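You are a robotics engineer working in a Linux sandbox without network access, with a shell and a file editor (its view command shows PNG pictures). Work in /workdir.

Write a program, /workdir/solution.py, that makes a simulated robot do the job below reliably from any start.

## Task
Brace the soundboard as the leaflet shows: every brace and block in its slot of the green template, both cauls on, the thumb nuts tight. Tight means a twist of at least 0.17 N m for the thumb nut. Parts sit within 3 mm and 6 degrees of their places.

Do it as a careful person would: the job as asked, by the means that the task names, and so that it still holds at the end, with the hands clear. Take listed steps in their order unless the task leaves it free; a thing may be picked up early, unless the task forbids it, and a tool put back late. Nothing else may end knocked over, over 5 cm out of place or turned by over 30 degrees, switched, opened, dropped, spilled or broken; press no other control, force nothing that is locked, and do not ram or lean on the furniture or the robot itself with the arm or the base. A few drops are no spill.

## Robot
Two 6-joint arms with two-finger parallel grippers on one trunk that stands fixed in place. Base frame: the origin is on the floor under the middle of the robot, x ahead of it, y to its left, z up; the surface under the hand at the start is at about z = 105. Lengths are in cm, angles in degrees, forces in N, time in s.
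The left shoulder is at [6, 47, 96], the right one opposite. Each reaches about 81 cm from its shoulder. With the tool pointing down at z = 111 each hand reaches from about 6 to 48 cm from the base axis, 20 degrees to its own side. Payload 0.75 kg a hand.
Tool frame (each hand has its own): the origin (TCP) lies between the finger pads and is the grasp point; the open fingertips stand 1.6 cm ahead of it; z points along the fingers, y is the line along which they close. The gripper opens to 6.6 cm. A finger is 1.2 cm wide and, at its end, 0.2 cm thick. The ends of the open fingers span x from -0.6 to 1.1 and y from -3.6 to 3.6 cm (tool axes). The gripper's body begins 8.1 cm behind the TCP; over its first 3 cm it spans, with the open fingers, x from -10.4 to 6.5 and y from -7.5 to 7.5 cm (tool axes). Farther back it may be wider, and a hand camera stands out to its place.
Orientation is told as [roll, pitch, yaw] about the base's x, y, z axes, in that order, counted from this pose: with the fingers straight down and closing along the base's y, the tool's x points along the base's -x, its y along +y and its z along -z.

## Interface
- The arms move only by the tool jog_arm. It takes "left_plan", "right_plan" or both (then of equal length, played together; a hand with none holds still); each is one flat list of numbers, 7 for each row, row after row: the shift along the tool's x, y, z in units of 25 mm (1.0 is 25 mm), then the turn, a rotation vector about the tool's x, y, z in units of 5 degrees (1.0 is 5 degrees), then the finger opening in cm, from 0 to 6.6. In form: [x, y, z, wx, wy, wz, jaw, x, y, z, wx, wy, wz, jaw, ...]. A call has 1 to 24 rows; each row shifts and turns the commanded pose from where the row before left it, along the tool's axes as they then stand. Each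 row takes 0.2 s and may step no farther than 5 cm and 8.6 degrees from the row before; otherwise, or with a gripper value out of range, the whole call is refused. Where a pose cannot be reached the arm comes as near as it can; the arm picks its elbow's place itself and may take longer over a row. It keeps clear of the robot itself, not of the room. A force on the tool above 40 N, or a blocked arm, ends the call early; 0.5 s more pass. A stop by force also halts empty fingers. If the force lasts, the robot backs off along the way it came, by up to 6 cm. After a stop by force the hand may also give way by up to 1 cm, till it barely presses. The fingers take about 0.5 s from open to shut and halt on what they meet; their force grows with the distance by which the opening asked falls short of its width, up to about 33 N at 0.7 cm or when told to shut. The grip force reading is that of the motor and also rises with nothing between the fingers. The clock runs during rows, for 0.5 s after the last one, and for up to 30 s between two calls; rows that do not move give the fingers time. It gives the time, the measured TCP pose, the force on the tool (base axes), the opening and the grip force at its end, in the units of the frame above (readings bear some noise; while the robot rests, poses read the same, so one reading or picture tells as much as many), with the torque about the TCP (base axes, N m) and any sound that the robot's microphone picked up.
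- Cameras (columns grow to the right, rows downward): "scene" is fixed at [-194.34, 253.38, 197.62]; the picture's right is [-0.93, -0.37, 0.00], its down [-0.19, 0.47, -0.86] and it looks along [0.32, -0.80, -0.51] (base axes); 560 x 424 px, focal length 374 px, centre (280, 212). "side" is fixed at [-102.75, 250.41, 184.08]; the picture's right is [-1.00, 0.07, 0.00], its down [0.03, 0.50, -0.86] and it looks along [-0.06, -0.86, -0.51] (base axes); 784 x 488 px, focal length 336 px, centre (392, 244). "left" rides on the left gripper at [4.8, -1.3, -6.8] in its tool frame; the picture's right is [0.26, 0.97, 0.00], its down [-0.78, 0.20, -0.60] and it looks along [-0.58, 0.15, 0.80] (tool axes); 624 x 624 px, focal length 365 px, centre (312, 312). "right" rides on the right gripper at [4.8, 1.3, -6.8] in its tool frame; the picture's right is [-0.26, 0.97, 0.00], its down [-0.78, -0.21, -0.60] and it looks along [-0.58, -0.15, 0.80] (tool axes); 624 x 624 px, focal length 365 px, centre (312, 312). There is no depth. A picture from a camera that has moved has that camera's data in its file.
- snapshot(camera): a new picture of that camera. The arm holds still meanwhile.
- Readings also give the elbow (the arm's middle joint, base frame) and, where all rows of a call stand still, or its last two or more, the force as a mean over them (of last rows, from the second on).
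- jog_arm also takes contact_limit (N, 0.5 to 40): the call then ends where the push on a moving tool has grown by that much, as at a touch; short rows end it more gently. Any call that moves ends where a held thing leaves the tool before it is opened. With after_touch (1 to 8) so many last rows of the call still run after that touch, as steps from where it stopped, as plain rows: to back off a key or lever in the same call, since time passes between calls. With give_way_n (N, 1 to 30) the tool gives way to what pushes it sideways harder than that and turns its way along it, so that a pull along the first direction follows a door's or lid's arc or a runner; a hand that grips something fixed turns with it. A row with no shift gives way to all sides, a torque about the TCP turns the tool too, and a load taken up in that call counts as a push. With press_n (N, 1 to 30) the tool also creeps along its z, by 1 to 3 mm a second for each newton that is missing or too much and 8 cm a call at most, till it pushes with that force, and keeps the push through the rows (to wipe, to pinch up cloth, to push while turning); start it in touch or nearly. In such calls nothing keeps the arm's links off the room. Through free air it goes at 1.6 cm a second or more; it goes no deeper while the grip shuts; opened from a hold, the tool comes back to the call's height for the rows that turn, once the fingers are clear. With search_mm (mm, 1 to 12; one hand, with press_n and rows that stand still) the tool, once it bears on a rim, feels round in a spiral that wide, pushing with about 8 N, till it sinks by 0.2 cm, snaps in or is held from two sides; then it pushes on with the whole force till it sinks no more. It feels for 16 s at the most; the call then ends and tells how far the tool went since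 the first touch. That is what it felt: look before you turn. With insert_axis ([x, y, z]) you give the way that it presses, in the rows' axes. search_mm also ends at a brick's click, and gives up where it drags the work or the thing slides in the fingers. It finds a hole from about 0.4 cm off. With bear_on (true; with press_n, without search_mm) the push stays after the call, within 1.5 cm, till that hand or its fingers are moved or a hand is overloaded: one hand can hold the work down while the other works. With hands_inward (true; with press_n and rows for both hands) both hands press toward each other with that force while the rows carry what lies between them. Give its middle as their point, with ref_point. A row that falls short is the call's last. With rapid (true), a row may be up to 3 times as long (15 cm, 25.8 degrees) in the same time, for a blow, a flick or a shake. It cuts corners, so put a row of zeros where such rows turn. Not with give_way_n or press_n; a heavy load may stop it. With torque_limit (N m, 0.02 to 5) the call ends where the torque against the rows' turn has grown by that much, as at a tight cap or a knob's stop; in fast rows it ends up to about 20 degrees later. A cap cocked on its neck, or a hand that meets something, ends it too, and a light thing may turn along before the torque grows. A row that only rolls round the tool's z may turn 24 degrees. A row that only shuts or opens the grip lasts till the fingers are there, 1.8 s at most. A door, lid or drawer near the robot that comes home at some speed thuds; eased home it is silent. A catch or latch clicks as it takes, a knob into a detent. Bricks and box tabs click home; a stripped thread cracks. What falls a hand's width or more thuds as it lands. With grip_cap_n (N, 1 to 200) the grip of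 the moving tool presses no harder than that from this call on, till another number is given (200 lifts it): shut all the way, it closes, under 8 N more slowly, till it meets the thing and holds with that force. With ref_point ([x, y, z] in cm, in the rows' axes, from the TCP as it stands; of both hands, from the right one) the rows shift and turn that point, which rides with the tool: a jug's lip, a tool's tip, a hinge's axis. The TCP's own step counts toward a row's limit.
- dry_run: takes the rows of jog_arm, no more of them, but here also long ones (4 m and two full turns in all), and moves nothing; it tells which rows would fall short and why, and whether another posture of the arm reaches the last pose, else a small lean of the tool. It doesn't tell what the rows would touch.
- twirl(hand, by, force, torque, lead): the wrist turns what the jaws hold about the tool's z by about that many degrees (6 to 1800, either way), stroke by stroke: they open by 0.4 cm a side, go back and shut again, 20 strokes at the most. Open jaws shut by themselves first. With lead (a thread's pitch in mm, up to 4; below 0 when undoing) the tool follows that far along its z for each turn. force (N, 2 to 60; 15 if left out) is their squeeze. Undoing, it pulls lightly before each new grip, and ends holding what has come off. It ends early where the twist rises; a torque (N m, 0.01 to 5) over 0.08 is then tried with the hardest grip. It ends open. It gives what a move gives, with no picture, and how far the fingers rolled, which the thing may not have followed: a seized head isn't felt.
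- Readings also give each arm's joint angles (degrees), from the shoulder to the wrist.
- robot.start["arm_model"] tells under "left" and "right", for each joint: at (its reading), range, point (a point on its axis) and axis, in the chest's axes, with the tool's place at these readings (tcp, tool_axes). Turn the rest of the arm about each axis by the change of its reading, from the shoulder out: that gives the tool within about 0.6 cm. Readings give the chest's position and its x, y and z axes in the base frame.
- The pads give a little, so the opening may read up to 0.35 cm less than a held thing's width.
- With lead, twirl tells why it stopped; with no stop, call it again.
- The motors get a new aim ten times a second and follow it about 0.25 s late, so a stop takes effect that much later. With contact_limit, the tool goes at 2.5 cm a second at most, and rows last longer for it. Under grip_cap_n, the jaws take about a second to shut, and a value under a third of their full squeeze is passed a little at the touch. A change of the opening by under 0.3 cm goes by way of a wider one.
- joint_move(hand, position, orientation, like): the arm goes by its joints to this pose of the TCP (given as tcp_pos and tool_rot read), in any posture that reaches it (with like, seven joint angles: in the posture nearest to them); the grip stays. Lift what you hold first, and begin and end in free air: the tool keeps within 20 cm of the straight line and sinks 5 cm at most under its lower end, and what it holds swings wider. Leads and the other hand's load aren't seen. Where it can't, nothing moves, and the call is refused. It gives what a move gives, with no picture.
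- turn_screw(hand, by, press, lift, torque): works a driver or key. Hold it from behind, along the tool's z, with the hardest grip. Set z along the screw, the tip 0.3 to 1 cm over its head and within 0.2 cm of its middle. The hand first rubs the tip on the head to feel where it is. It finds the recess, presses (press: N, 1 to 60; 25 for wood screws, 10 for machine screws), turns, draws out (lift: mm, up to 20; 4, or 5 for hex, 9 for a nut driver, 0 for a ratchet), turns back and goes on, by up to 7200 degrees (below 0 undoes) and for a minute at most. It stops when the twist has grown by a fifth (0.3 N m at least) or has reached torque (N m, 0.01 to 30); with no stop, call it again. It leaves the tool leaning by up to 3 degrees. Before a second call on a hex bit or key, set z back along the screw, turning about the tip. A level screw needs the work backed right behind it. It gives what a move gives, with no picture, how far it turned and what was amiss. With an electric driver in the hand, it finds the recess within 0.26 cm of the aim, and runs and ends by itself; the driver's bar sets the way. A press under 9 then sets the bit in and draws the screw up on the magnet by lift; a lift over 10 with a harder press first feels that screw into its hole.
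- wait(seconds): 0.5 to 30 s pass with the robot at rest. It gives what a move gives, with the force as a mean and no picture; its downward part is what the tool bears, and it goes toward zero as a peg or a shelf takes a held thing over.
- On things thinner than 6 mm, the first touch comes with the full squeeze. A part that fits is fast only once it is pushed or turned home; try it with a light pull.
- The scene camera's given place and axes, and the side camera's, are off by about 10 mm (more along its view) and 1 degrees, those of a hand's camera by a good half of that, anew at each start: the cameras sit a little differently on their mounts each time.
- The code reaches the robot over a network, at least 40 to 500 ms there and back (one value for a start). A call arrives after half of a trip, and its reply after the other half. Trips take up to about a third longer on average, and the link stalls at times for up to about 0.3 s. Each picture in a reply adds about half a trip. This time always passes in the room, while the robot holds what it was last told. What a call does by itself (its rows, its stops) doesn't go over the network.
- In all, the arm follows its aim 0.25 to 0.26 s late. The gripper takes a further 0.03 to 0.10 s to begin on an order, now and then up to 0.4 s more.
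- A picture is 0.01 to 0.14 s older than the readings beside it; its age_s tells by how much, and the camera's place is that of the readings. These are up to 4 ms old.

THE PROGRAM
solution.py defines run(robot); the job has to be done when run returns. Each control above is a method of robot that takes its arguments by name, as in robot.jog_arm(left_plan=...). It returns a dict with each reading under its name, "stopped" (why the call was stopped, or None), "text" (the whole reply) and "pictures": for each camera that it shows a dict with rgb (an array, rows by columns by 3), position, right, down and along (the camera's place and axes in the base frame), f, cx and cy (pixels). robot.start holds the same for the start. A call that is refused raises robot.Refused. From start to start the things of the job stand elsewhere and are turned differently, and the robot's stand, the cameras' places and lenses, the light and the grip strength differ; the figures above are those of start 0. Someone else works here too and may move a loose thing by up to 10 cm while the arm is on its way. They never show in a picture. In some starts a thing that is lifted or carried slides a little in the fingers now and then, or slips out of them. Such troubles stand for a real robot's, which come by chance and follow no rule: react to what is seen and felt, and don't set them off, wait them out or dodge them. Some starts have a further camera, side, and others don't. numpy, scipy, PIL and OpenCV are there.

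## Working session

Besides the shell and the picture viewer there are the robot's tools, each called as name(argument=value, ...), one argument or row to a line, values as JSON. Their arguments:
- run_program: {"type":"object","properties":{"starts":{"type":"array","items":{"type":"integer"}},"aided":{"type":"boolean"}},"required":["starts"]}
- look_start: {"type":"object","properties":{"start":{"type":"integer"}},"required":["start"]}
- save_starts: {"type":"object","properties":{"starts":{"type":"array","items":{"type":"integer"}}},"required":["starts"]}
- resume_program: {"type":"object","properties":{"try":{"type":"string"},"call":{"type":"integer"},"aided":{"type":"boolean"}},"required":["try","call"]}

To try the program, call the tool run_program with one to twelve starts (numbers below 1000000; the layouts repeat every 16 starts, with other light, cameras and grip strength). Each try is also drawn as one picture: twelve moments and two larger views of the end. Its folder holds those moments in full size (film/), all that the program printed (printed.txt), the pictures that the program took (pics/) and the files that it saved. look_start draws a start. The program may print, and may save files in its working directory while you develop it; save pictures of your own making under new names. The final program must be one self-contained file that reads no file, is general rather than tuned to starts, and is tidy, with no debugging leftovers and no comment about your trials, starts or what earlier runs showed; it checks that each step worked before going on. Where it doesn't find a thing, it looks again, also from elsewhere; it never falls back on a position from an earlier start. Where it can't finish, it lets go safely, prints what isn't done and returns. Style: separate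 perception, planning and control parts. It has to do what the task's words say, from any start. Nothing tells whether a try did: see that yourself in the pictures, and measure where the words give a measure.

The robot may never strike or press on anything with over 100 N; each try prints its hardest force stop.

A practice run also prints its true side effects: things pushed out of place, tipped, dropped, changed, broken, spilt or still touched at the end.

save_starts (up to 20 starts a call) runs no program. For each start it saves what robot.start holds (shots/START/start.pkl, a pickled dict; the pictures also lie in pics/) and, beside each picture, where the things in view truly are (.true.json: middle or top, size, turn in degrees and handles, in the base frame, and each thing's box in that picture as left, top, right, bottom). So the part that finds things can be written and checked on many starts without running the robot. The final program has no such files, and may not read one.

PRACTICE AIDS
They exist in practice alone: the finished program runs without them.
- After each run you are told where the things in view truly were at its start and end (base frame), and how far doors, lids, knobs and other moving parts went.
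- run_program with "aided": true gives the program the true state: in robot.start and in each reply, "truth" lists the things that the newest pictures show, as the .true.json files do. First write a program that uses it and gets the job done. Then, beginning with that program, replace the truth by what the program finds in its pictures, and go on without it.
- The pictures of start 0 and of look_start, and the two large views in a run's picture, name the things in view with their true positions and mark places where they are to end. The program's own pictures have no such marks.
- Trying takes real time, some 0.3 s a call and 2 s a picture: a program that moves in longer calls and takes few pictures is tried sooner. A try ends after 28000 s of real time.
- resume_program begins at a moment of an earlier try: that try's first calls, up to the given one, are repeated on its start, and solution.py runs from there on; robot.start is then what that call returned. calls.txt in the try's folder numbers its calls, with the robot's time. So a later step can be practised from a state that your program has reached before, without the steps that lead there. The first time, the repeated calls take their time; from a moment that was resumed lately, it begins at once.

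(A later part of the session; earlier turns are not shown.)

```bash
cd /workdir && cat src/e_planning.py
```

```text
# ======================================================================================
# Planning: grasps, viewpoints and routes
# ======================================================================================

HAND_SOLIDS = [box((-3.3, 3.6), (-7.5, 7.5), (-13, -8.1)), box((3.0, 6.5), (-3.3, 3.3), (-10.5, -6.6)),
               box((-10.4, -3), (-4, 4), (-14, -8.1)), box((-4, 4), (-4, 4), (-24, -13))]
LEAST_SPARE, WORKING_SPARE, STROKE_SPARE = 0.8, 1.1, 1.6
CARRY_COST = 3.0
ARM_STIFFNESS = 7.0     # upward, in N for a cm
MARGIN_LOW, MARGIN_HIGH = np.array([5, 5, 3, 5, 5, 10]), np.array([5, 0.5, 5, 5, 4, 10])
WEDGE_SKIN = np.vstack([skin(FINGER_WEDGE, 0.45), skin(FINGER_ROOT, 1.5)])
BODY_SKIN = np.vstack([skin(s, 1.8) for s in HAND_SOLIDS])


def finger_skin(gap):
    return np.vstack([(WEDGE_SKIN + (0, gap / 2, 0)) * (1, s, 1) for s in (1, -1)])


def in_range(joints):
    return ((joints > JOINT_LOW + MARGIN_LOW) & (joints < JOINT_HIGH - MARGIN_HIGH)).all(axis=-1)


def spare_reach(calibration, side, tools):
    """How much farther the wrist could reach at these poses; below zero where they are out of range."""
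    joints, spare = calibration.joints_for(side, tools)
    return np.where(in_range(joints), spare, -1.0)


def hand_is_clear(relief, tool, gaps, margin=0.1):
    """Whether the fingers, at each of these openings, and the hand's body touch nothing."""
    return (all(relief.headroom(carry(tool, finger_skin(gap)), relief.close) > margin for gap in gaps)
            and relief.headroom(carry(tool, BODY_SKIN), relief.wide) > 0.3)


@dataclass(eq=False)
class Grasp:
    """The tool's pose in the part's frame before and after the fingers shut, and the part's width between them.

    The two differ where the hand comes in aslant, to reach farther, and the fingers roll the part square.
    """
    tool: np.ndarray
    held: np.ndarray
    width: float
    opening: float
    roll: float
    cost: float


def pinch(point, yaw, lean, roll=0.0):
    """The tool pose that puts the middle of the fingertips on a point."""
    tool = pose(rotation=rot(2, yaw) @ rot(0, roll)) @ tool_pose((0, 0, 0), 0, lean)
    return shifted(tool, np.asarray(point) - carry(tool, (PAD_X, 0, TIP_Z)))


def nut_pinch(yaw, lean):
    return pose(rotation=rot(2, yaw)) @ pinch((0, 0, 1.0), 0, lean) @ pose((0, 0, 0.5))


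def grasps_of(kind):
    length, width, height = kind.size
    if kind is NUT:
        return [Grasp(nut_pinch(yaw, lean), nut_pinch(yaw, lean), width, width + 1.2, 0, (lean / 30) ** 2)
                for yaw in range(0, 360, 15) for lean in range(0, 61, 5)]
    rolls = {"brace": (0, -12, 12, -22, 22, -30, 30, -36, 36), "block": (0, -12, 12, -22, 22), "caul": (0,)}[kind.family]
    if kind.family == "block":
        spots = [(0, foot, yaw) for foot in (2.6, 4.4) for yaw in (0, 90, 180, 270)]
        spots += [(u, 4.4, yaw) for u, yaw in ((-1.2, 0), (1.2, 180))]
    else:
        offsets = [u for u in np.arange(-9, 9.1, 1.5) if abs(u) <= 0.3 * length - 1 or not u]
        spots = [(u, 0.3 if kind is CAUL else 0.55, yaw) for u in offsets for yaw in (0, 180)
                 if not kind.notch or abs(u - kind.notch) > 1.9]
    grasps = []
    for (u, foot, yaw), lean, roll in itertools.product(spots, range(-25, 76, 5), rolls):
        if lean > 55 + 4 * foot or (roll and (lean < 0 or lean % 10 or np.hypot(lean, roll) > 56)):
            continue
        span = length if yaw % 180 else width
        point = (u, 0, foot + 0.49 * abs(np.sin(np.radians(lean))) + 0.004 * abs(roll))
        cost = ((lean / (30 if lean > 0 else 15)) ** 2 + (u / 4) ** 2 + 0.7 * bool(yaw % 180) + 0.1 * foot
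                + (2 + (roll / 15) ** 2) * bool(roll))
        grasps.append(Grasp(pinch(point, yaw, lean, roll), pinch(point, yaw, lean), span, min(span + 1.2, 6.6), roll, cost))
    return grasps


GRASPS = {kind: grasps_of(kind) for kind in KINDS}
COLLAR_GRASPS = [Grasp(pinch((0, 0, 0.9), yaw, lean), None, 1.5, 3.2, 0, (lean / 30) ** 2)
                 for yaw in range(-90, 91, 15) for lean in range(0, 46, 5)]


def goals_at(board, number):
    """The poses in which a part is right in this place."""
    kind, place = PLACES[number]
    return [board @ place @ flat_pose(0, 0, 0, yaw) for yaw in range(0, 360, 360 if kind.notch else 15 if kind is NUT else 180)]


def posture_costs(calibration, side, tools):
    """How awkward it is to work at these poses; infinite where they are out of reach."""
    joints, spare = calibration.joints_for(side, tools)
    costs = 2.0 / np.maximum(spare, 0.1) + (joints[..., 5] / 150) ** 4 + (joints[..., 3] / 70) ** 2
    return np.where((spare > WORKING_SPARE) & in_range(joints), costs, np.inf)


def places_on_bench(scene, relief, kind):
    """Free places on the bench where a part can be set down to be taken anew."""
    low, high = scene.bench_limits()
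    places = np.array(list(itertools.product(np.arange(low[0] + 6, 16, 6), np.arange(low[1] + 8, high[1] - 6, 6), [TABLE_Z],
                                             range(0, 360 if kind.notch else 180, 30))))
    poses = scene.home @ pose(places[:, :3], rot(2, places[:, 3]))
    points = carry_all(poses, PART_SKIN[kind])
    free = (relief.wide[grid_cells(points)].max(axis=1) < TABLE_Z + 0.1) & (scene.bare[grid_cells(points)].mean(axis=1) > 0.8)
    return poses[free & (carry_all(inverse(scene.home), points)[..., :2] > low + 3).all(axis=(1, 2))]


def places_on_template(scene, relief, kind):
    """Free places on the template, which both arms reach, where a part stands firmly."""
    places = np.array(list(itertools.product(np.arange(-12, 12.1, 1.5), np.arange(-18, 18.1, 1.5), [TEMPLATE_Z],
                                             range(0, 360 if kind.notch else 180, 15))))
    local = pose(places[:, :3], rot(2, places[:, 3]))
    length, width, _ = kind.size
    feet = np.array([[(x * length * along, y * (width / 2 + out), 0) for along in np.linspace(0.2, 0.45, 6) for out in (-0.15, 0.2)]
                     for x, y in itertools.product((1, -1), repeat=2)])
    green = on_green(carry_all(local[:, None], feet)).reshape(len(local), 4, 6, 2).all(axis=3)
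    poses = scene.board @ local[(green.mean(axis=2) > 0.4).all(axis=1)]
    poses = poses[relief.snug[grid_cells(carry_all(poses, PART_SKIN[kind]))].max(axis=1, initial=0) < TEMPLATE_Z + 0.1]
    return poses[np.random.default_rng(0).permutation(len(poses))[:200]]


@dataclass
class Carry:
    """One arm takes a part with this grasp and sets it down at this pose."""
    side: str
    grasp: Grasp
    goal: np.ndarray


def plan_carries(scene, part, goals, shunned=()):
    """The easiest series of up to three carries that brings a part to one of the goals, and its cost.

    The shunned grasps, pairs of side and grasp, are avoided for the first carry.
    """
    relief = scene.relief(part)
    direct = search_carries(scene, relief, part, goals, np.zeros((0, 4, 4)), shunned)
    if direct[1] < 2 * CARRY_COST + 2:
        return direct
    rests = np.concatenate([places_on_bench(scene, relief, part.kind), places_on_template(scene, relief, part.kind)])
    return min(direct, search_carries(scene, relief, part, goals, rests, shunned), key=lambda plan: plan[1])


def search_carries(scene, relief, part, goals, rests, shunned):
    grasps = GRASPS[part.kind]
    nodes = np.concatenate([[part.pose], goals, rests])
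    first_rest = 1 + len(goals)
    square = np.flatnonzero([not g.roll for g in grasps])
    tools, helds, own = (np.array([getattr(g, name) for g in grasps]) for name in ("tool", "held", "cost"))
    shapes, shape_of = np.unique(helds.round(6), axis=0, return_inverse=True)
    put = np.array([posture_costs(scene.calibration, side, nodes[:, None] @ shapes)[:, shape_of.ravel()] for side in SIDES])
    take = np.full_like(put, np.inf)
    take[:, first_rest:, square] = put[:, first_rest:, square]
    take[:, 0] = [posture_costs(scene.calibration, side, part.pose @ tools) for side in SIDES]
    take += own + CARRY_COST
    put[:, 0] = np.inf
    put[:, 1:first_rest] += np.where([bool(g.roll) for g in grasps], np.inf, 0)
    for side, grasp in shunned:
        take[SIDES.index(side), 0, grasps.index(grasp)] += 3
    checked = set()
    for _ in range(300):
        cost, path = cheapest_path(take, put, first_rest)
        if path is None:
            break
        blocked = False
        for s, g, start, end in path:
            for table, node, tool in ((take, start, grasps[g].tool), (put, end, grasps[g].held)):
                if (id(table), node, g) not in checked:
                    checked.add((id(table), node, g))
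                    if not hand_is_clear(relief, nodes[node] @ tool, (grasps[g].width + 0.4, grasps[g].opening)):
                        table[:, node, g], blocked = np.inf, True
        if not blocked:
            return [Carry(SIDES[s], grasps[g], nodes[end]) for s, g, _, end in path], cost
    return None, np.inf


def cheapest_path(take, put, first_rest):
    """From node 0 to a goal, given the costs (side, node, grasp) of taking and putting. Steps are (side, grasp, from, to)."""
    reached = np.r_[0.0, np.full(take.shape[1] - 1, np.inf)]
    layers, best = [], (np.inf, None)
    for _ in range(3):
        holding = take + reached[:, None]
        origin = holding.argmin(axis=1)
        total = put + holding.min(axis=1)[:, None]
        total = np.moveaxis(total, 1, 0).reshape(len(reached), -1)
        layers.append((origin, total.argmin(axis=1)))
        reached = total.min(axis=1)
        node = 1 + reached[1:first_rest].argmin()
        if reached[node] < best[0]:
            best = reached[node], []
            for origin, choice in layers[::-1]:
                s, g = divmod(choice[node], take.shape[2])
                best[1].insert(0, (s, g, origin[s, g], node))
                node = origin[s, g]
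        if best[0] < (len(layers) + 1) * (CARRY_COST + 0.5):
            break
    return best


def touch_way(top, ledge):
    """Poses and pushes, in a place's frame, that set a part down on a ledge."""
    heights = np.r_[np.linspace(top, ledge - 0.1, 4), np.full(3, ledge - 0.1)]
    return pose(heights[:, None] * UP), np.array([0, 0, 0, 0, 1.5, 3.5, 3.5])[:, None] * -UP


def sway_way(ledge, along, across, twist, friction):
    """Poses and pushes that lower a part onto a ledge, swaying it along, across and round so that it finds its way in."""
    swing = np.vstack([np.sin(2 * np.pi * np.arange(1, 21)[:, None] / (9, 4, 6.5)), np.zeros((3, 3))])
    depth = np.r_[np.linspace(-0.05, 0.4, 20), 0.55, 0.6, 0.6]
    if friction < 0:
        return pose(np.c_[swing[:, :2] * (along, across), ledge - depth], rot(2, twist * swing[:, 2])), swing * 0
    down = ARM_STIFFNESS * np.maximum(depth - 0.1, 0)
    poses = pose(np.c_[swing[:, :2] * (along, across), ledge - np.minimum(depth, 0.1)], rot(2, twist * swing[:, 2]))
    return poses, np.c_[friction * np.minimum(down, 2)[:, None] * swing[:, :2], -down]


def circling_way(height, down, sideways, twist):
    """Poses and pushes that press a part down while pushing it round in circles, which eases it past friction."""
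    beat = 2 * np.pi * np.arange(1, 17) / 8
    size = np.r_[0.3, 0.7, np.ones(11), 0.6, 0, 0]
    poses = pose(UP * height, rot(2, twist * size * np.cos(beat)))
    return poses, np.c_[sideways * size * np.cos(beat), sideways * size * np.sin(beat), np.full(16, -down)]


def plan_stroke(calibration, relief, side, seat, shift):
    """The widest clockwise sweep by which a hand can turn a nut once its seat is shifted so: tool poses, 5 degrees apart."""
    outward = seat + shift - shoulder(side)
    yaws = np.degrees(np.arctan2(outward[1], outward[0])) + np.arange(140, -141, -5)
    best = np.zeros((0, 4, 4))
    for lean in range(0, 56, 5):
        tools = shifted(nut_pinch(yaws, lean), seat)
        joints, spare = calibration.joints_for(side, shifted(tools, shift + 0.5 * UP))
        good = (spare > STROKE_SPARE) & in_range(joints) & (joints[:, 4] > 22)
        good[good] = [hand_is_clear(relief, tool, (2.5, 3.7), 0.05) for tool in tools[good]]
        edges = np.flatnonzero(np.diff(np.r_[0, good, 0]))
        for first, last in zip(edges[::2], edges[1::2]):
            if last - first > 1.1 * len(best):
                best = tools[first:last]
    return best


def plan_handle(scene, shift):
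    """The arm, the handle (a caul or a bare stud's collar; board's frame) and the grasp that best slide the board so."""
    cauls = [p for p in scene.parts if p.placed and p.kind is CAUL]
    handles = [(PLACES[p.slot][1], p, [g for g in GRASPS[CAUL] if not g.roll]) for p in cauls]
    handles += [(flat_pose(x, y, BOARD_Z, 0), None, COLLAR_GRASPS) for x, y in STUDS if not cauls]
    options = []
    for (handle, part, grasps), side in itertools.product(handles, SIDES):
        relief, tools = scene.relief(part), scene.board @ handle @ np.array([g.tool for g in grasps])
        lever = np.cross(tools[:, :3, 3] - scene.board[:3, 3], unit(shift))[:, 2]
        costs = sum(posture_costs(scene.calibration, side, shifted(tools, share * shift)) for share in (0, 1.05))
        costs += np.abs(lever) / 2 + [g.cost for g in grasps]
        if part is None:
            costs[np.abs(tools[:, :3, 1] @ unit(shift)) < 0.8] = np.inf
        clear = (n for n in np.argsort(costs)[:40]
                 if np.isfinite(costs[n]) and hand_is_clear(relief, tools[n], (grasps[n].width + 0.8, grasps[n].opening)))
        options += [(costs[n], side, handle, grasps[n]) for n in itertools.islice(clear, 1)]
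    return min(options, key=lambda option: option[0])[1:] if options else None


def best_stroke(scene, nut, board):
    """The arm that turns a nut by the widest stroke, with the board at this pose, and that stroke."""
    seat = PLACES[nut][1][:3, 3]
    shift = board[:3, 3] - scene.board[:3, 3]
    relief = scene.relief(next((p for p in scene.parts if p.slot == nut), None))
    strokes = {side: plan_stroke(scene.calibration, relief, side, carry(scene.board, seat), shift) for side in SIDES}
    return max(strokes.items(), key=lambda item: len(item[1]))


def board_berths(scene):
    """Poses to which the board can be slid sideways over free bench, the nearest first."""
    low, high = scene.bench_limits()
    loose = [carry(p.pose, PART_SKIN[p.kind]) for p in scene.parts if p.on_bench]
    berths = []
    for s in (1, -1):
        for distance in range(3, 46, 3):
            board = shifted(scene.board, s * distance * scene.home[:3, 1])
            sideways = carry(inverse(scene.home) @ board, BOARD_SOLID.corners)[:, 1]
            if (sideways.min() < low[1] + 3 or sideways.max() > high[1] - 1
                    or any(BOARD_SOLID.moved(board).clearance(points).min() < 2.5 for points in loose)):
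                break
            berths.append((distance, board))
    return [board for _, board in sorted(berths, key=lambda berth: berth[0])]


def arm_solids(calibration, side, joints):
    """An arm's hand and links, coarsely."""
    tool = calibration.tool(side, joints)
    elbow, wrist, _ = arm_chain(side, joints)
    cube = box((-4.5, 4.5), (-4.5, 4.5), (-4.5, 4.5)).corners
    return ([s.moved(tool) for s in HAND_SOLIDS + [box((-2, 3.6), (-6, 6), (-8.1, 1.6))]]
            + [Solid(np.vstack([cube + a, cube + b])) for a, b in ((elbow, wrist), (shoulder(side), elbow))])


def within_reach(calibration, side, tools):
    """The poses, each drawn in towards the shoulder and kept within the joints' ranges."""
    tools = np.array(tools)
    for _ in range(4):
        lack = np.maximum(LEAST_SPARE + 0.3 - calibration.joints_for(side, tools)[1], 0)
        inward = unit((shoulder(side) - tools[..., :3, 3] + HAND * tools[..., :3, 2]) * (1, 1, 0))
        tools = shifted(tools, inward * lack[..., None])
    return calibration.tool(side, np.clip(calibration.joints_for(side, tools)[0], JOINT_LOW + MARGIN_LOW + 0.1, JOINT_HIGH - MARGIN_HIGH - 0.1))


def straight(a, b, shift=3.0, angle=6.0):
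    """Poses along the straight way from a to b, without a."""
    step = difference(a, b)
    count = int(max(1, np.ceil(np.linalg.norm(step[:3]) / shift), np.ceil(np.linalg.norm(step[3:]) / angle)))
    return blend(a, b, np.arange(1, count + 1) / count)


def plan_route(calibration, side, start, goal, points, relief, others):
    """Poses that take the tool up, across as low as is safe, and down to the goal; None if no way is clear.

    The points (tool axes) are those of the hand and of what it holds.
    """
    for lift in (0, 2, 4, 6, 9, 13, 18, 24):
        level = min(start[2, 3], goal[2, 3]) + lift
        ends = [shifted(t, UP * max(0, level - t[2, 3])) for t in (start, goal)]
        ends = [e if e[2, 3] == t[2, 3] else within_reach(calibration, side, e) for e, t in zip(ends, (start, goal))]
        joints = [calibration.joints_for(side, t)[0] for t in ends]
        share = np.linspace(0, 1, 61)
        across = calibration.tool(side, joints[0] + share[:, None] * (joints[1] - joints[0]))
        floor = ends[0][2, 3] + share * (ends[1][2, 3] - ends[0][2, 3])
        across[1:-1] = within_reach(calibration, side, shifted(across, UP * (floor - across[:, 2, 3])[:, None]))[1:-1]
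        swept = carry_all(across, points)
        if relief.headroom(swept, relief.roomy).min() < 1.2 or spare_reach(calibration, side, across[1:]).min() < 0:
            continue
        if any(solid.clearance(swept[::3, ::4]).min() < 2.0 for solid in others):
            continue
        steps = difference(across[:-1], across[1:])
        effort = np.maximum(np.linalg.norm(steps[:, :3], axis=1) / 3.6, np.linalg.norm(steps[:, 3:], axis=1) / 6.8)
        effort = np.concatenate([[0], np.cumsum(effort)])
        picks = np.searchsorted(effort, np.linspace(0, effort[-1] - 1e-9, int(effort[-1]) + 2)[1:])
        rise = list(straight(start, ends[0])) if ends[0][2, 3] > start[2, 3] else []
        fall = list(straight(ends[1], goal)) if ends[1][2, 3] > goal[2, 3] else []
        return rise + list(across[np.unique(np.r_[picks, 60])]) + fall
    return None


def plan_looks(scene, side, points, near, distance, relief, others, slant=0.0, sides=()):
    """Tool poses from which the open hand's camera shows the points well, the best first.

    Wanted are a pose close to the given one, about that distance, a view about that far from the vertical,
    and, where directions are given, a view from well to one of those sides.
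    """
    calibration = scene.calibration
    mount = calibration.mount(side)
    eye, middle = mount[:3, 3], points.mean(axis=0)
    heading = yaw_of(near @ pose(rotation=TOOL_DOWN))
    options = np.array(list(itertools.product(range(-90, 91, 15), range(-20, 41, 10), (8, 20, 32), (1, 1.3, 1.7, 2.2, 3))))
    yaw, lean, ahead, farther = options.T
    aim = unit(np.c_[-np.sin(np.radians(ahead)), -eye[1] / 12 + 0 * ahead, np.cos(np.radians(ahead))])
    tools = tool_pose(middle, heading + yaw, lean)
    tools = tools @ pose(-eye - aim * (distance * farther)[:, None])
    cameras = tools @ mount
    local = carry_all(inverse(cameras), points)
    seen = (np.abs(local[..., :2]) < 0.8 * local[..., 2:]).all(axis=-1)
    in_tool = carry_all(inverse(tools), points)
    for finger in finger_solids(6.6) + finger_solids(6.6, FINGER_ROOT):
        seen &= ~finger.hides(eye, in_tool, 0.4)
    travel = difference(near, tools)
    steepness = np.degrees(np.arccos(unit(cameras[:, :3, 3] - middle)[:, 2]))
    costs = (12 * (1 - seen.mean(axis=1)) + 2 * np.log(farther) + ((steepness - slant) / 40) ** 2
             + np.linalg.norm(travel[:, :3], axis=1) / 40 + np.linalg.norm(travel[:, 3:], axis=1) / 60)
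    if len(sides):
        costs += 10 * np.maximum(0.55 - (unit(cameras[:, :3, 3] - middle) @ np.transpose(sides)).max(axis=1), 0)
    costs[spare_reach(calibration, side, tools) < LEAST_SPARE + 0.3] = np.inf
    hand = np.vstack([BODY_SKIN, finger_skin(6.6)[::5]])
    blockers = [s for s in scene.solids() + others + [BOARD_SOLID.moved(scene.board)] if s.clearance(points).min() > 0.05]
    ranked = []
    for n in np.argsort(costs)[:120]:
        swept = carry(tools[n], hand)
        if np.isinf(costs[n]) or len(ranked) == 12:
            break
        if relief.headroom(swept, relief.wide) > 1.5 and all(s.clearance(swept).min() > 3 for s in others):
            hidden = np.any([s.hides(cameras[n, :3, 3], points) for s in blockers], axis=0).mean() if blockers else 0
            ranked.append((costs[n] + 10 * hidden, n))
    return [tools[n] for _, n in sorted(ranked)]
```

```bash
cd /workdir && cat src/f_control.py src/g_rig.py
```

```text
# ======================================================================================
# Control: moving an arm whose joints sag and stick
# ======================================================================================

STIFFNESS = np.radians([43.0, 265, 227, 10.4, 37, 10.4])     # of the joints, in N m for a degree


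class Setback(Exception):
    """A step didn't work; the caller looks again and retries."""


class Lost(Setback):
    """A part isn't where it was thought to be."""

    def __init__(self, part):
        super().__init__(f"the {part.kind.name} isn't where it was")
        self.part = part


def read_pose(position, angles):
    roll, pitch, yaw = angles
    return pose(position, rot(2, yaw) @ rot(1, pitch) @ rot(0, roll) @ TOOL_DOWN)


def pose_angles(t):
    return Rotation.from_matrix(t[:3, :3] @ TOOL_DOWN).as_euler("xyz", degrees=True).tolist()


def refined_joints(side, joints, tool):
    """The coarse joint readings, corrected to give the finely read pose."""
    weight = np.array([1 / 0.01] * 3 + [1 / 0.06] * 3)
    slope = jacobian(side, joints) * weight[:, None]
    miss = difference(forward(side, joints), tool) * weight
    return joints + np.linalg.solve(slope.T @ slope + np.eye(6) / 0.3 ** 2, slope.T @ miss)


class Arm:
    """One arm, moved through true tool poses.

    A joint rests behind its command by an amount that depends on the way it last turned; each command is led by that.
    """

    def __init__(self, robot, side, calibration):
        self.robot, self.side, self.calibration = robot, side, calibration
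        self.read(robot.start)
        self.command = forward(side, self.joints)
        self.command_known = False
        self.aim = self.joints
        self.rising = np.zeros(6, bool)
        self.trim = np.zeros(6)
        self.jaw = 6.6
        self.stopped = None

    def read(self, reply):
        def value(name):
            return np.array(reply[f"{self.side}_{name}"])

        self.joints = refined_joints(self.side, np.delete(value("joint angles"), 2), read_pose(value("tcp_pos"), value("tool_rot")))
        self.gap, self.force, self.torque = float(value("finger_gap")), value("force"), value("wrist_torque")
        self.stopped = reply.get("stopped")

    @property
    def tool(self):
        return self.calibration.tool(self.side, self.joints)

    def lag(self, joints):
        """By how much each joint comes to rest above its command."""
        _, wrist, tool = arm_chain(self.side, joints)
        outward = (wrist - shoulder(self.side)) * (1, 1, 0)
        reach, overhang = np.linalg.norm(outward), unit(outward) @ tool[:3, 2]
        rising = np.array([-0.17, 0.3, 0.02 + 0.5 * overhang, -0.13, -0.22, -0.17])
        falling = np.array([0.1, 0.3 + 0.034 * reach, 0.82 + 0.75 * overhang, 0.17, 0.12, 0.13])
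        return np.where(self.rising, rising, falling) + self.trim

    def strain(self, joints, force):
        """How far the joints' commands must lie beyond their places for the fingertips to push with this force."""
        force = force @ self.calibration.tool(self.side, joints)[:3, :3]
        work = np.r_[force, np.radians(np.cross((PAD_X, 0, TIP_Z), force))] @ jacobian(self.side, joints)
        return np.degrees(work / 100) / STIFFNESS

    def follow(self, tools, jaw=None, in_touch=False, pushes=None, **options):
        """Moves through the poses, one to a row, pushing with a force for each. Tells whether it got to the end."""
        self.jaw = self.jaw if jaw is None else jaw
        self.aim = self.aim if in_touch else self.joints
        commands = []
        for n, joints in enumerate(self.calibration.joints_for(self.side, np.array(tools))[0]):
            if pushes is not None:
                joints = joints + self.strain(joints, pushes[n])
            change = joints - self.aim
            self.rising = np.where(np.abs(change) > 0.01, change > 0, self.rising)
            self.aim = joints
            commands.append(forward(self.side, np.clip(joints - self.lag(joints), JOINT_LOW + 1, JOINT_HIGH - (1, 0.3, 1, 1, 2, 1))))
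        return self.send(commands, **options)

    def send(self, commands, **options):
        """Plays the commanded poses, in as many calls as it takes."""
        commands = list(commands)
        while commands:
            rows = []
            while commands and len(rows) < 24:
                steps = straight(self.command, commands[0], 4.9, 25.0 if options.get("rapid") else 8.5)
                step = difference(self.command, steps[0])
                rows.append([*(step[:3] / 2.5), *(step[3:] / 5), self.jaw])
                self.command = steps[0]
                commands = commands[len(steps) == 1:]
            reply = self.robot.jog_arm(**{f"{self.side}_plan": np.ravel(rows).tolist()}, **options)
            self.read(reply)
            if self.stopped or "out of reach" in reply["text"] or "press_n" in options:
                self.aim, self.command, self.command_known = self.joints, forward(self.side, self.joints), False
            if self.stopped:
                return False
        return True

    def set_jaw(self, jaw, **options):
        self.jaw = jaw
        return self.send([self.command], **options)

    def anchor(self):
        """Makes the commanded pose known again. The hand has to be in free air."""
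        astray = np.abs(self.joints - self.lag(self.joints) - backward(self.side, self.command)[0]) > (1, 2.2, 1.8, 1, 1, 1)
        if astray.any() or not self.command_known:
            command = forward(self.side, self.joints - self.lag(self.joints))
            self.read(self.robot.joint_move(hand=self.side, position=command[:3, 3].tolist(), orientation=pose_angles(command),
                                            like=np.insert(self.joints, 2, 0).tolist()))
            self.command, self.command_known = command, True

    def relax(self):
        """Takes the push out of the command, so that the hand stays put when it lets go."""
        leads = []
        for rising in (True, False):
            self.rising = np.full(6, rising)
            leads.append(self.lag(self.joints))
        self.aim = self.joints
        return self.send([forward(self.side, self.joints - np.mean(leads, axis=0))])

    def learn_lag(self, share):
        self.trim += share * np.clip(self.joints - self.aim, -0.5, 0.5)

    def settle(self, tool, within=0.15, tries=3):
        """Corrects the pose, in free air, till the TCP is that near."""
        for _ in range(tries):
            miss = difference(self.tool, tool)
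            if np.linalg.norm(miss[:3]) < within and np.linalg.norm(miss[3:]) < 4 * within:
                break
            self.learn_lag(0.7)
            self.follow([tool])

    def snapshot(self):
        picture = self.robot.snapshot(camera=self.side)["pictures"][self.side]
        axes = Rotation.from_matrix(np.array([picture["right"], picture["down"], picture["along"]]).T).as_matrix()
        tool = pose(np.array(picture["position"]), axes) @ inverse(camera_mount(self.side))
        self.joints = refined_joints(self.side, self.joints, tool)
        return View(self.side, picture, self.joints, self.gap)


# ======================================================================================
# Skills: looking, travelling, picking up and setting down
# ======================================================================================

@dataclass
class Load:
    """A part in a hand, and its pose in the tool's frame."""
    part: Part
    grasp: Grasp
    hold: np.ndarray


def rest_pose(side):
    return tool_pose((30, 40 * SIGN[side], 112), 0, -10)


class Rig:
    """Both arms and what they know of the scene."""

    def __init__(self, robot):
        self.scene = Scene()
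        self.calibration = self.scene.calibration
        self.arms = {side: Arm(robot, side, self.calibration) for side in SIDES}
        self.loads = dict.fromkeys(SIDES)

    def other_arm(self, side):
        return arm_solids(self.calibration, other(side), self.arms[other(side)].joints)

    def travel(self, side, goal, jaw=None):
        """Takes the tool, and what it holds, to a pose by a clear route."""
        arm, load = self.arms[side], self.loads[side]
        points = np.vstack([finger_skin(arm.gap)[::3], finger_skin(arm.gap if jaw is None else jaw)[::3], BODY_SKIN]
                           + ([carry(load.hold, PART_SKIN[load.part.kind])] if load else []))
        relief = self.scene.relief(load and load.part)
        route = plan_route(self.calibration, side, arm.tool, goal, points, relief, self.other_arm(side))
        if route is None and not self.at_rest(other(side)):
            self.rest(other(side))
            route = plan_route(self.calibration, side, arm.tool, goal, points, relief, self.other_arm(side))
        if route is None:
            raise Setback("no clear way")
        if not arm.follow(route + [goal], jaw):
            raise Setback(arm.stopped)
        arm.anchor()

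    def at_rest(self, side):
        return np.linalg.norm(self.arms[side].tool[:3, 3] - rest_pose(side)[:3, 3]) < 4

    def rest(self, side):
        if not self.at_rest(side):
            self.travel(side, rest_pose(side))

    def look(self, side):
        """Takes a picture and learns from it where the board is."""
        view, load = self.arms[side].snapshot(), self.loads[side]
        self.scene.locate(view)
        if load:
            load.part.pose = view.tool @ load.hold
        self.scene.learn_board(view, self.other_arm(side))
        return view

    def glide(self, side, goal):
        """A move high above everything, for when the scene isn't known yet."""
        arm = self.arms[side]
        goal = within_reach(self.calibration, side, goal)
        start, end = (self.calibration.joints_for(side, t)[0] for t in (arm.tool, goal))
        count = len(straight(arm.tool, goal)) + 1
        way = self.calibration.tool(side, np.linspace(start, end, count + 1)[1:])
        heights = np.linspace(arm.tool[2, 3], goal[2, 3], count + 1)[1:]
        arm.follow(list(within_reach(self.calibration, side, shifted(way, UP * (heights - way[:, 2, 3])[:, None]))) + [goal], 6.6)

    def find_board(self):
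        scene = self.scene
        for side in SIDES:
            arm = self.arms[side]
            self.glide(side, shifted(arm.tool, UP * max(1, 113 - arm.tool[2, 3])))
            arm.anchor()
        for side in SIDES:
            s = SIGN[side]
            self.glide(other(side), rest_pose(other(side)))
            places = [(38, 14, -30, -10), (44, 8, -50, 5), (34, 24, -20, -5), (30, 4, -15, 0), (48, 20, -60, 10), (28, 30, -45, 10)]
            for x, y, yaw, lean in places:
                self.glide(side, tool_pose((x, s * y, 112), s * yaw, lean))
                view = self.arms[side].snapshot()
                scene.locate(view)
                scene.learn_tint(view)
                scene.learn_fingers(view)
                scene.learn_board(view)
                if scene.counts[side, "board"] >= 2:
                    break
            else:
                raise Setback("the board isn't to be seen")
            for x, y, z, yaw, lean in ((-9, 8, 97, -75, 20), (-8, 12, 98, 15, -10)):
                self.glide(side, scene.board @ tool_pose((x, s * y, z), s * yaw, lean))
                self.look(side)
            self.glide(side, shifted(self.arms[side].tool, (-8, 8 * s, 112 - self.arms[side].tool[2, 3])))

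    def use(self, side):
        """Gets the other arm out of the way."""
        self.rest(other(side))
        return self.arms[side]

    def survey(self, turn=0.0):
        """Looks over both halves of the bench."""
        for side in SIDES[::-1]:
            s = SIGN[side]
            self.use(side)
            for x, y, z, lean in ((-17, 27, 112, -10), (-17, 39, 112, -10), (-17, 50, 112, -10), (-2, 44, 110, 0)):
                goal = self.scene.home @ tool_pose((x, s * y, z), turn, lean)
                self.travel(side, within_reach(self.calibration, side, goal), 6.6)
                view = self.look(side)
                self.scene.learn_tint(view)
                self.scene.learn_parts(view)

    def nearer_side(self, point):
        return "left" if point[1] > 0 else "right"

    def look_at(self, side, points, near, distance, slant=15.0, sides=()):
        """Brings the open hand to where it sees the points, and takes a picture."""
        near = self.use(side).tool if near is None else near
        for goal in plan_looks(self.scene, side, points, near, distance, self.scene.relief(), self.other_arm(side), slant, sides)[:4]:
            try:
                self.travel(side, goal, 6.6)
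            except Setback:
                if self.arms[side].stopped:
                    raise
                continue
            return self.look(side)
        raise Setback("no place to look from")

    def look_around(self, point, radius, distance, slant=15.0):
        """Notes the loose parts round a point of the bench."""
        ring = point + cylinder(radius, 0, 1, facets=8).corners[::2]
        self.scene.learn_parts(self.look_at(self.nearer_side(point), ring, None, distance, slant))

    def complete_survey(self):
        """Looks more closely at what may have been mistaken or is still unexplained, as long as parts are missing."""
        for part in self.scene.surplus():
            if part in self.scene.surplus():
                self.look_around(part.pose[:3, 3], part.kind.size[0] / 2 + 2, max(20, 1.3 * part.kind.size[0]))
        visited = []
        while self.scene.missing() and len(visited) < 8:
            patches = [p for p in self.scene.unexplained() if all(np.linalg.norm(p.mean(axis=0) - v) > 5 for v in visited)]
            if not patches:
                break
            visited.append(patches[0].mean(axis=0))
            radius = np.clip(np.linalg.norm(patches[0] - visited[-1], axis=1).max() + 2, 5, 15)
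            say('closer', [k.name for k in self.scene.missing()], f6(visited[-1]), radius)
            self.look_around(visited[-1], radius, 20 + 1.5 * radius)

    def search(self, point):
        """Looks for missing parts: round a point first, then wherever the bench is unexplained, then all over it."""
        for radius, distance, slant in ((13, 32, 10), (16, 42, 30)):
            if self.scene.missing():
                self.look_around(point, radius, distance, slant)
        self.complete_survey()
        if self.scene.missing():
            self.scene.bare[:] = 0
            self.survey(15.0)
            self.complete_survey()

    def inspect(self, side, part, near, sides=()):
        """Measures a loose part from close by."""
        length = part.kind.size[0]
        points = carry(part.pose, part.kind.solid.corners * (1 + 1.5 / length, 1, 1))
        view = self.look_at(side, points, near, max(20, 1.15 * length), 35 if sides else 15, sides)
        if part.on_bench and part in self.scene.learn_parts(view):
            return
        if part not in self.scene.parts or not self.scene.track(view, part):
            raise Lost(part)

    def sight_board_anew(self, side):
        """Measures where the board is, after it may have been moved."""
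        for distance, slant in ((30, 15), (24, 35), (40, 25), (45, 10)):
            before = self.scene.counts[side, "board"]
            view = self.look_at(side, carry(self.scene.board, TEMPLATE_RIM[::20] * 0.8 + TEMPLATE_Z * UP), None, distance, slant)
            if self.scene.counts[side, "board"] > before:
                return
            self.scene.loosen_board(3.0, 6.0, spot_board(view) if distance > 30 else None)
            if self.scene.learn_board(view, self.other_arm(side)):
                return
        raise Setback("the board isn't to be seen")
```

```bash
cd /workdir && cat src/h_hands.py src/i_job.py
```

```text
IN_PADS = (0, 2, 4)
NUT_RUN = 0.53
LEDGES = {UPPER_CROSS: LOWER_CROSS.size[2], CAUL: STUD_TOP_Z - COLLAR_Z, NUT: STUD_TOP_Z - COLLAR_Z - CAUL.size[2]}
SWAYS = {"brace": ((0.25, 0.3, 0), (0.35, 0.3, 0.8), (0.25, 0.2, 0.5), (0.5, 0.45, 1.2)),
         "block": ((0.25, 0.25, 0), (0.35, 0.35, 1.5), (0.2, 0.2, 1), (0.5, 0.5, 2.5)),
         "caul": ((0.25, 0.25, 0), (0.35, 0.3, 0.6), (0.2, 0.2, 0.4), (0.55, 0.4, 1)),
         "nut": ((0.15, 0.15, 0), (0.22, 0.22, 0), (0.12, 0.12, 0), (0.3, 0.3, 0))}
PRESSES = ((3.5, 1.0, 0.5), (6, 1.8, 1.0), (8, 2.2, 1.5))
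NUT_GAP, NUT_OPENING = 2.38, 3.8
TIGHT = 0.36     # the twist that is read, in N m, of which friction in the joints makes up to a third


class Hands(Rig):
    """Takes parts up, sets them down and fits them into their places."""

    def pick(self, side, part, grasp):
        """Takes hold of a part and lifts it a little."""
        arm = self.arms[side]
        rise = UP * (part.kind.size[2] - carry(grasp.tool, (PAD_X, 0, TIP_Z))[2] + 1.8)
        self.travel(side, shifted(part.pose @ grasp.tool, rise), grasp.opening)
        if not self.scene.track(self.look(side), part):
            raise Lost(part)
        tool = part.pose @ grasp.tool
        arm.settle(shifted(tool, rise * 0.7), 0.25, 1)
        arm.follow(straight(shifted(tool, rise * 0.7), tool, 0.8))
        arm.settle(tool, 0.15, 2)
        miss = difference(tool, arm.tool)
        if np.linalg.norm(miss[:3]) < 0.5:
            arm.set_jaw(0.0)
        say('  pick miss', f6(miss[:3]), 'gap', arm.gap, 'after', f6(difference(tool, arm.tool)[:3]))
        if not -0.4 < arm.gap - grasp.width < 0.15:
            arm.set_jaw(grasp.opening)
            arm.follow(straight(arm.tool, shifted(tool, rise)))
            raise Setback(f"the fingers missed the {part.kind.name}")
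        tip = carry(inverse(part.pose) @ arm.tool, (PAD_X, 0, TIP_Z)) - carry(grasp.tool, (PAD_X, 0, TIP_Z))
        pitch = difference(tool, arm.tool)[4]
        along = grasp.held[:3, :3] @ np.diag([1, 0, 1]) @ grasp.held[:3, :3].T
        held = shifted(grasp.held, along @ tip) @ pose((PAD_X, 0, TIP_Z)) @ pose(rotation=rot(1, pitch)) @ pose((-PAD_X, 0, -TIP_Z))
        self.loads[side] = Load(part, grasp, inverse(held))
        part.slot = None
        if not arm.follow(straight(arm.tool, shifted(arm.tool, UP * 1.5), 0.75)):
            raise Setback(arm.stopped)

    def check_hold(self, side):
        """Measures how the part sits in the fingers."""
        load, view = self.loads[side], self.look(side)
        kind, guess = load.part.kind, view.tool @ load.hold
        crosswise = abs(load.hold[1, 0]) > 0.7 and kind is not NUT
        in_pads = (1, 2, 3) if crosswise else (0, 1, 2) if kind is NUT else IN_PADS
        spread = np.array([0.04, 0.04, 0.08, 0.4, 0.4, 0.3])
        spread[in_pads[0]] = 0.12
        fit = fit_part(kind, guess, [view], (), range(6), spread)
        found = search_part(kind, guess, view, in_pads, (0.8, 0.5, 0.5 if kind is NUT else 6))
        slid = fit_part(kind, found, [view], (), range(6), spread * 2)
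        say('  hold', *[f and '[%s | %.2f]' % (f6(difference(guess, f.pose)), f.agreement) for f in (fit, slid)])
        if slid and slid.agreement > (fit.agreement if fit else 0) + 0.15:
            fit = slid
        if fit and fit.agreement > 0.4:
            load.hold = inverse(view.tool) @ fit.pose

    def bring(self, side, goal, height):
        """Carries the held part to that height over its goal."""
        self.travel(side, shifted(goal, UP * height) @ inverse(self.loads[side].hold))

    def work(self, side, goal, way):
        """Takes the held part along a way of poses and pushes in its goal's frame. Gives the height at which it ends."""
        arm, hold, (poses, pushes) = self.arms[side], self.loads[side].hold, way
        if not arm.follow(goal @ poses @ inverse(hold), in_touch=True, pushes=pushes @ goal[:3, :3].T):
            raise Setback(arm.stopped)
        say('   work%d' % len(poses), f6(difference(goal, arm.tool @ hold)), arm.force, live(self, self.loads[side].part))
        return difference(goal, arm.tool @ hold)[2]

    def release(self, side):
        """Lets go of the held part where it is, and lifts the fingers off it."""
        arm, load = self.arms[side], self.loads[side]
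        tool = arm.tool
        load.part.pose = tool @ load.hold
        arm.relax()
        arm.set_jaw(load.grasp.opening)
        self.loads[side] = None
        rise = load.part.kind.size[2] - carry(inverse(load.hold), (PAD_X, 0, TIP_Z))[2] + 1.0
        arm.follow(straight(tool, shifted(tool, UP * rise), 0.8))

    def put_down(self, side, goal):
        """Sets the held part down on a flat surface."""
        part = self.loads[side].part
        self.bring(side, goal, 1.2)
        self.check_hold(side)
        self.work(side, goal, touch_way(0.9, 0.0))
        self.release(side)
        part.pose, part.distance = laid_flat(part.pose, goal[2, 3]), np.inf

    def set_aside(self, side):
        """Sets the held part down at the handiest free place."""
        load, relief = self.loads[side], self.scene.relief(self.loads[side].part)
        rests = np.concatenate([places(self.scene, relief, load.part.kind) for places in (places_on_bench, places_on_template)])
        tools = rests @ inverse(load.hold)
        costs = posture_costs(self.calibration, side, tools) + np.linalg.norm(difference(self.arms[side].tool, tools), axis=1) / 30
        for n in np.argsort(costs)[:100]:
            if np.isfinite(costs[n]) and hand_is_clear(relief, tools[n], (load.grasp.width + 0.4, load.grasp.opening)):
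                return self.put_down(side, rests[n])
        raise Setback(f"no room to set the {load.part.kind.name} down")

    def hover(self, side, goal, height):
        """Brings the held part precisely to that height over its goal, from above."""
        arm, held = self.arms[side], inverse(self.loads[side].hold)
        for _ in range(3):
            arm.follow([shifted(goal, UP * (height + h)) @ held for h in (0.5, 0.25, 0)])
            arm.learn_lag(0.5)
            miss = difference(shifted(goal, UP * height), arm.tool @ self.loads[side].hold)
            say('   hover', f6(miss))
            if np.linalg.norm(miss[:2]) < 0.25:
                break

    def feel_height(self, side, goal, ledge):
        """Touches the held part down beside its slot, to learn exactly how far it stands out of the fingers."""
        load = self.loads[side]
        aside = goal @ pose((0.6 * bool(load.part.kind.notch), 0.6, 0))
        self.arms[side].follow([shifted(aside, UP * (ledge + 0.9)) @ inverse(load.hold)])
        error = self.work(side, aside, touch_way(ledge + 0.6, ledge)) - ledge
        if abs(error) < 0.4:
            load.hold = shifted(load.hold, -error * load.hold[:3, 2])

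    def press_home(self, side, goal, height, home):
        """Works a part that has found its way in down to that height. Tells whether it got there."""
        for press in PRESSES:
            while True:
                before, height = height, self.work(side, goal, circling_way(max(height - 0.6, home - 0.1), *press))
                if height < home:
                    return True
                if height > before - 0.15:
                    break
        return False

    def seat(self, side, place):
        """Fits the held part into a place, given in the board's frame. Tells whether it felt it go home."""
        kind = self.loads[side].part.kind
        ledge, slotted = LEDGES.get(kind, SLOT_DEPTH), kind.family in ("brace", "block")
        home = 0.05 if slotted else 0.2 + NUT_RUN * (kind is NUT)
        for sway in SWAYS[kind.family]:
            self.bring(side, self.scene.board @ place, ledge + 1.2)
            self.check_hold(side)
            goal = self.scene.board @ place
            self.scene.loosen_board(0.05, 0.12)
            if slotted:
                self.feel_height(side, goal, ledge)
            for friction in np.random.default_rng().permutation([-1, 0, 0.4]):
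                self.hover(side, goal, ledge + 0.2)
                say('   sway', sway, friction)
                height = self.work(side, goal, sway_way(ledge, *sway, friction))
                if height < ledge - (0.12 if ledge == SLOT_DEPTH else 0.3):
                    if height < home - 0.05 or self.press_home(side, goal, height, home):
                        return True
                    break
        return False

    def drag(self, arm, shift, width):
        """Moves the hand by so much against a load, adding to its aim what it still lacks. Gives how far it got."""
        start = aim = arm.tool
        way = unit(shift)
        for _ in range(10 + int(np.linalg.norm(shift))):
            lack = (shift - arm.tool[:3, 3] + start[:3, 3]) * (1, 1, 0)
            say('   drag', f6(lack), arm.gap, arm.force, board_truth(self))
            if lack @ way < 0.6 or abs(arm.gap - width) > 0.4:
                break
            before, aim = aim, shifted(aim, lack - way * max(0.0, lack @ way - 1.5) - 0.3 * way)
            if not arm.follow(straight(before, aim, 0.5), in_touch=True):
                break
        return (arm.tool[:3, 3] - start[:3, 3]) * (1, 1, 0)

    def slide_board(self, shift):
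        """Slides the board over the bench by a caul or a stud."""
        plan = plan_handle(self.scene, shift)
        if plan is None:
            raise Setback("no handle of the board is in reach")
        side, handle, grasp = plan
        arm = self.use(side)
        self.travel(side, shifted(self.scene.board @ handle @ grasp.tool, 5 * UP), grasp.opening)
        self.look(side)
        tool = self.scene.board @ handle @ grasp.tool
        arm.follow(straight(arm.tool, tool, 1.0))
        arm.settle(tool, 0.2, 2)
        arm.set_jaw(0.0)
        moved = self.drag(arm, shift, grasp.width)
        arm.relax()
        arm.set_jaw(grasp.opening)
        self.scene.loosen_board(0.6, 3.0, shifted(self.scene.board, moved))
        arm.follow(straight(arm.tool, shifted(arm.tool, 5 * UP), 1.0))
        self.sight_board_anew(side)

    def move_board(self, goal):
        """Slides the board to a point of the bench, in stages."""
        for _ in range(8):
            lack = goal - self.scene.board[:3, 3]
            if np.linalg.norm(lack) < 1.3:
                return True
            self.slide_board(lack / np.ceil(np.linalg.norm(lack) / 11))
        return False

    def centre_on(self, side, nut):
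        """Measures where a nut is, from between the open fingers, in case the board has crept."""
        before = nut.pose
        if not self.scene.track(self.look(side), nut):
            raise Setback("the thumb nut isn't on its stud")
        return nut.pose[:3, 3] - before[:3, 3]

    def grip_nut(self, arm, tools):
        """Swings the open hand back along a stroke and shuts it on the nut."""
        at = np.linalg.norm(difference(arm.tool, tools)[:, 3:], axis=1).argmin()
        arm.follow(list(tools[at:0:-3]) + [tools[0]], NUT_OPENING, rapid=True)
        arm.anchor()
        arm.settle(tools[0], 0.15, 2)
        arm.set_jaw(0.0)
        if abs(arm.gap - NUT_GAP) > 0.25:
            arm.set_jaw(NUT_OPENING)
            raise Setback("the fingers missed the thumb nut")

    def prove_tight(self, arm, tools):
        """Turns the gripped nut on in small steps. Tells whether the twist rose to that of a tight nut."""
        for share in np.arange(0.7, min(6, len(tools) - 1), 0.7):
            arm.follow([blend(tools[int(share)], tools[int(share) + 1], share % 1)], in_touch=True)
            say('   proof %.1f' % (5 * share), arm.torque, arm.force, '%.1f' % np.linalg.norm(difference(tools[0], arm.tool)[3:]), arm.gap)
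            if arm.torque[2] > TIGHT:
                return True
        return False

    def screw_down(self, nut):
        """Turns a nut that sits on its stud, stroke by stroke, till it is tight. Tells whether it is."""
        side, stroke = best_stroke(self.scene, nut.slot, self.scene.board)
        if len(stroke) < 4:
            raise Setback("no room to turn the thumb nut")
        arm, seat = self.use(side), (self.scene.board @ PLACES[nut.slot][1])[:3, 3]
        stroke, middle = shifted(stroke, -seat), len(stroke) // 2
        say(' screw', nut.slot, side, 5 * len(stroke) - 5, 'lean %.0f' % (180 - tilt_of(stroke[0])), 't', clock(self))
        self.travel(side, shifted(stroke[middle], nut.pose[:3, 3] + 2.5 * UP), NUT_OPENING)
        self.centre_on(side, nut)
        arm.follow([shifted(stroke[middle], nut.pose[:3, 3] + h * UP) for h in (1.6, 0.8, 0)])
        turned, free = 0.0, True
        for count in itertools.count(1):
            tools = shifted(stroke, nut.pose[:3, 3])
            self.grip_nut(arm, tools)
            nut.tight = not free and self.prove_tight(arm, tools)
            if not nut.tight:
                at = np.linalg.norm(difference(arm.tool, tools)[:, 3:], axis=1).argmin()
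                shares = np.linspace(at, len(tools) - 1.001, int((len(tools) - at) / 1.6) + 2)[1:]
                free = arm.follow([blend(tools[int(n)], tools[int(n) + 1], n % 1) for n in shares], in_touch=True, torque_limit=0.15)
                free &= arm.torque[2] < 0.22
            at = np.linalg.norm(difference(arm.tool, tools)[:, 3:], axis=1).argmin()
            turned += 5 * at
            nut.pose = shifted(nut.pose, -UP * min(5 * at / 4000, nut.pose[2, 3] - seat[2]))
            say('  stroke', turned, free, f6(carry(arm.tool, (PAD_X, 0, 1.1)) - carry(tools[at], (PAD_X, 0, 1.1))), arm.torque[2], arm.gap, live(self, nut), board_truth(self))
            arm.relax()
            arm.set_jaw(NUT_OPENING)
            if nut.tight or turned > 3200 or count > 200:
                break
            if count % 5 == 0:
                self.scene.loosen_board(0.1, 0.3)
                self.centre_on(side, nut)
        arm.follow(straight(arm.tool, shifted(arm.tool, 3 * UP), 1.0))
        self.scene.loosen_board(0.2, 0.5)
        return nut.tight


# ======================================================================================
# The job
# ======================================================================================

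SLOT_PLACES, CAUL_PLACES, NUT_PLACES = ([n for n, (kind, _) in enumerate(PLACES) if kind.family in families]
                                        for families in (("brace", "block"), ("caul",), ("nut",)))
GOOD_STROKE = 11     # poses, 5 degrees apart


class Job(Hands):
    """Works through the leaflet, looking again and retrying where a step fails."""

    def attempt(self, step, *arguments, tries=4):
        """Repeats a step till it reports success, tidying up after each setback. Tells whether it succeeded."""
        trouble = None
        for _ in range(tries):
            try:
                if trouble:
                    self.recover(trouble)
                trouble = None
                if step(*arguments):
                    return True
            except Setback as setback:
                say('SETBACK', setback, clock(self))
                trouble = setback
        if trouble:
            self.recover(trouble)
        return False

    def back_off(self, side):
        """Lifts a hand clear of what is under it. Gives the part that has slipped out of it, if one has."""
        arm, load = self.arms[side], self.loads[side]
        slipped = load and arm.gap < load.grasp.width - 0.45 and load.part
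        if load:
            load.part.pose = arm.tool @ load.hold
        if slipped:
            self.loads[side] = None
        if arm.tool[2, 3] < 92:
            if not self.loads[side]:
                arm.relax()
                arm.set_jaw(min(6.6, max(arm.jaw, arm.gap + 1.0)))
            arm.follow(straight(arm.tool, within_reach(self.calibration, side, shifted(arm.tool, 4 * UP)), 1.0))
        arm.anchor()
        return slipped

    def recover(self, trouble):
        """Gets the hands free and the knowledge of the scene right again."""
        lost = [part for part in map(self.back_off, SIDES) if part] + ([trouble.part] if isinstance(trouble, Lost) else [])
        self.scene.parts = [p for p in self.scene.parts if p not in lost]
        for side in SIDES:
            if self.loads[side]:
                self.set_aside(side)
        for part in lost:
            self.search(part.centre * (1, 1, 0) + TABLE_Z * UP)
        if not lost:
            self.scene.loosen_board(0.3, 1.0)
            self.sight_board_anew(min(SIDES, key=self.at_rest))

    def occupant(self, number):
        return next((p for p in self.scene.parts if p.slot == number), None)

    def choose(self, number, shunned):
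        """The loose part that is easiest to bring to a place, and the carries that do it."""
        kind, goals = PLACES[number][0], goals_at(self.scene.board, number)
        if not any(p.kind is kind and not p.placed for p in self.scene.parts):
            self.search(carry(self.scene.home, (0, 35 if kind.family == "brace" else -35, TABLE_Z)))
        plans = [(*plan_carries(self.scene, p, goals, shunned), p) for p in self.scene.parts if p.kind is kind and not p.placed]
        carries, _, part = min(plans, key=lambda plan: plan[1], default=(None, None, None))
        if carries is None:
            raise Setback(f"no {kind.name} is in reach")
        return part, carries

    def find_notch(self, side, part):
        """Turns a cross brace's frame towards its notch."""
        for _ in range(3):
            if abs(part.notch_votes) < 0.8:
                self.inspect(side, part, None, [part.pose[:3, 1], -part.pose[:3, 1]] * (part.kind is UPPER_CROSS))
        say('  votes %.2f' % part.notch_votes)
        if part.notch_votes < 0:
            part.pose, part.notch_votes = part.pose @ HALF_TURN, -part.notch_votes

    def advance(self, number, shunned):
        """Makes one carry towards filling a place. Tells whether the place is now filled."""
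        part, carries = self.choose(number, shunned)
        side = carries[0].side
        self.use(side)
        self.inspect(side, part, part.pose @ carries[0].grasp.tool)
        if part.kind.notch:
            self.find_notch(side, part)
        carries, _ = plan_carries(self.scene, part, goals_at(self.scene.board, number), shunned)
        if carries is None or part.kind is not PLACES[number][0]:
            raise Setback(f"the {part.kind.name} can't be brought to its place")
        first = carries[0]
        say(' carry', part.kind.name, f6(part.centre), '>'.join(c.side[0] + gdesc(c.grasp) for c in carries), 't', clock(self))
        self.use(first.side)
        shunned.append((first.side, first.grasp))
        place = inverse(self.scene.board) @ first.goal
        self.pick(first.side, part, first.grasp)
        if len(carries) > 1:
            self.put_down(first.side, first.goal)
            shunned.clear()
            return False
        if not self.seat(first.side, place):
            raise Setback(f"the {part.kind.name} didn't go into its place")
        self.release(first.side)
        part.slot, part.pose = number, shifted(self.scene.board @ place, UP * NUT_RUN * (part.kind is NUT))
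        return self.confirm(first.side, part)

    def confirm(self, side, part):
        """Looks, from both sides if need be, whether a part is at home in its place. If not, it counts as loose again."""
        views, sides = [], [part.pose[:3, 1], -part.pose[:3, 1]]
        for limit in (0.16, 0.22):
            views.append(self.look_at(side, part.solid.corners, None, max(16, 0.9 * part.kind.size[0]), 38, sides))
            misfit = self.scene.misfit_in_place(views, part)
            say('  confirm %.2f' % misfit, 'TRUE', true_offset(self, part))
            if misfit < limit + 0.1 * (part.slot not in SLOT_PLACES):
                return True
            sides = [min(sides, key=lambda s: s @ (views[0].camera[:3, 3] - part.centre))]
        part.slot, part.pose = None, shifted(part.pose, 0.15 * UP)
        return False

    def fill(self, number):
        """Puts the right part into a place, unless it is there."""
        return bool(self.occupant(number)) or self.attempt(self.advance, number, [], tries=9)

    def draw_board(self):
        """Draws the board nearer, as far as it rests safely on the bench, so that the arms reach all its places."""
        pull = np.clip(-self.scene.bench_limits()[0][0] - FOOT_X - 1.7, 0, 5.6)
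        return self.move_board(carry(self.scene.home, (-pull, 0, 0)))

    def return_board(self):
        """Slides the board back to just short of where it was, clear of the leaflet."""
        return self.move_board(carry(self.scene.home, (-2.4, 0, 0)))

    def berth_for(self, number):
        """Slides the board sideways, if a stud is too far from both arms for a good stroke."""
        best = len(best_stroke(self.scene, number, self.scene.board)[1]), None
        for board in board_berths(self.scene) if best[0] < GOOD_STROKE else []:
            best = max(best, (len(best_stroke(self.scene, number, board)[1]), board), key=lambda option: option[0])
            if best[0] > GOOD_STROKE + 2:
                break
        return best[1] is None or self.move_board(best[1][:3, 3])

    def fasten(self, number):
        """Puts a nut on a stud and tightens it."""
        self.attempt(self.berth_for, number, tries=2)
        return self.fill(number) and self.attempt(lambda: self.screw_down(self.occupant(number)))

    def take_stock(self):
        self.find_board()
        self.survey()
        self.complete_survey()
        return True

    def brace(self):
        """Does the job, step by step."""
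        self.take_stock()
        dump(self, 'survey')
        self.attempt(self.draw_board)
        dump(self, 'drawn')
        self.assemble()

    def assemble(self):
        for number in SLOT_PLACES + CAUL_PLACES:
            if not self.occupant(number):
                if not self.fill(number):
                    return
                dump(self, 'p%d' % number)
        for number in sorted(NUT_PLACES, key=lambda n: PLACES[n][1][0, 3]):
            if not (self.occupant(number) and self.occupant(number).tight):
                self.fasten(number)
                dump(self, 'p%d' % number)
        self.attempt(self.return_board)
        for side in SIDES:
            self.rest(side)
```

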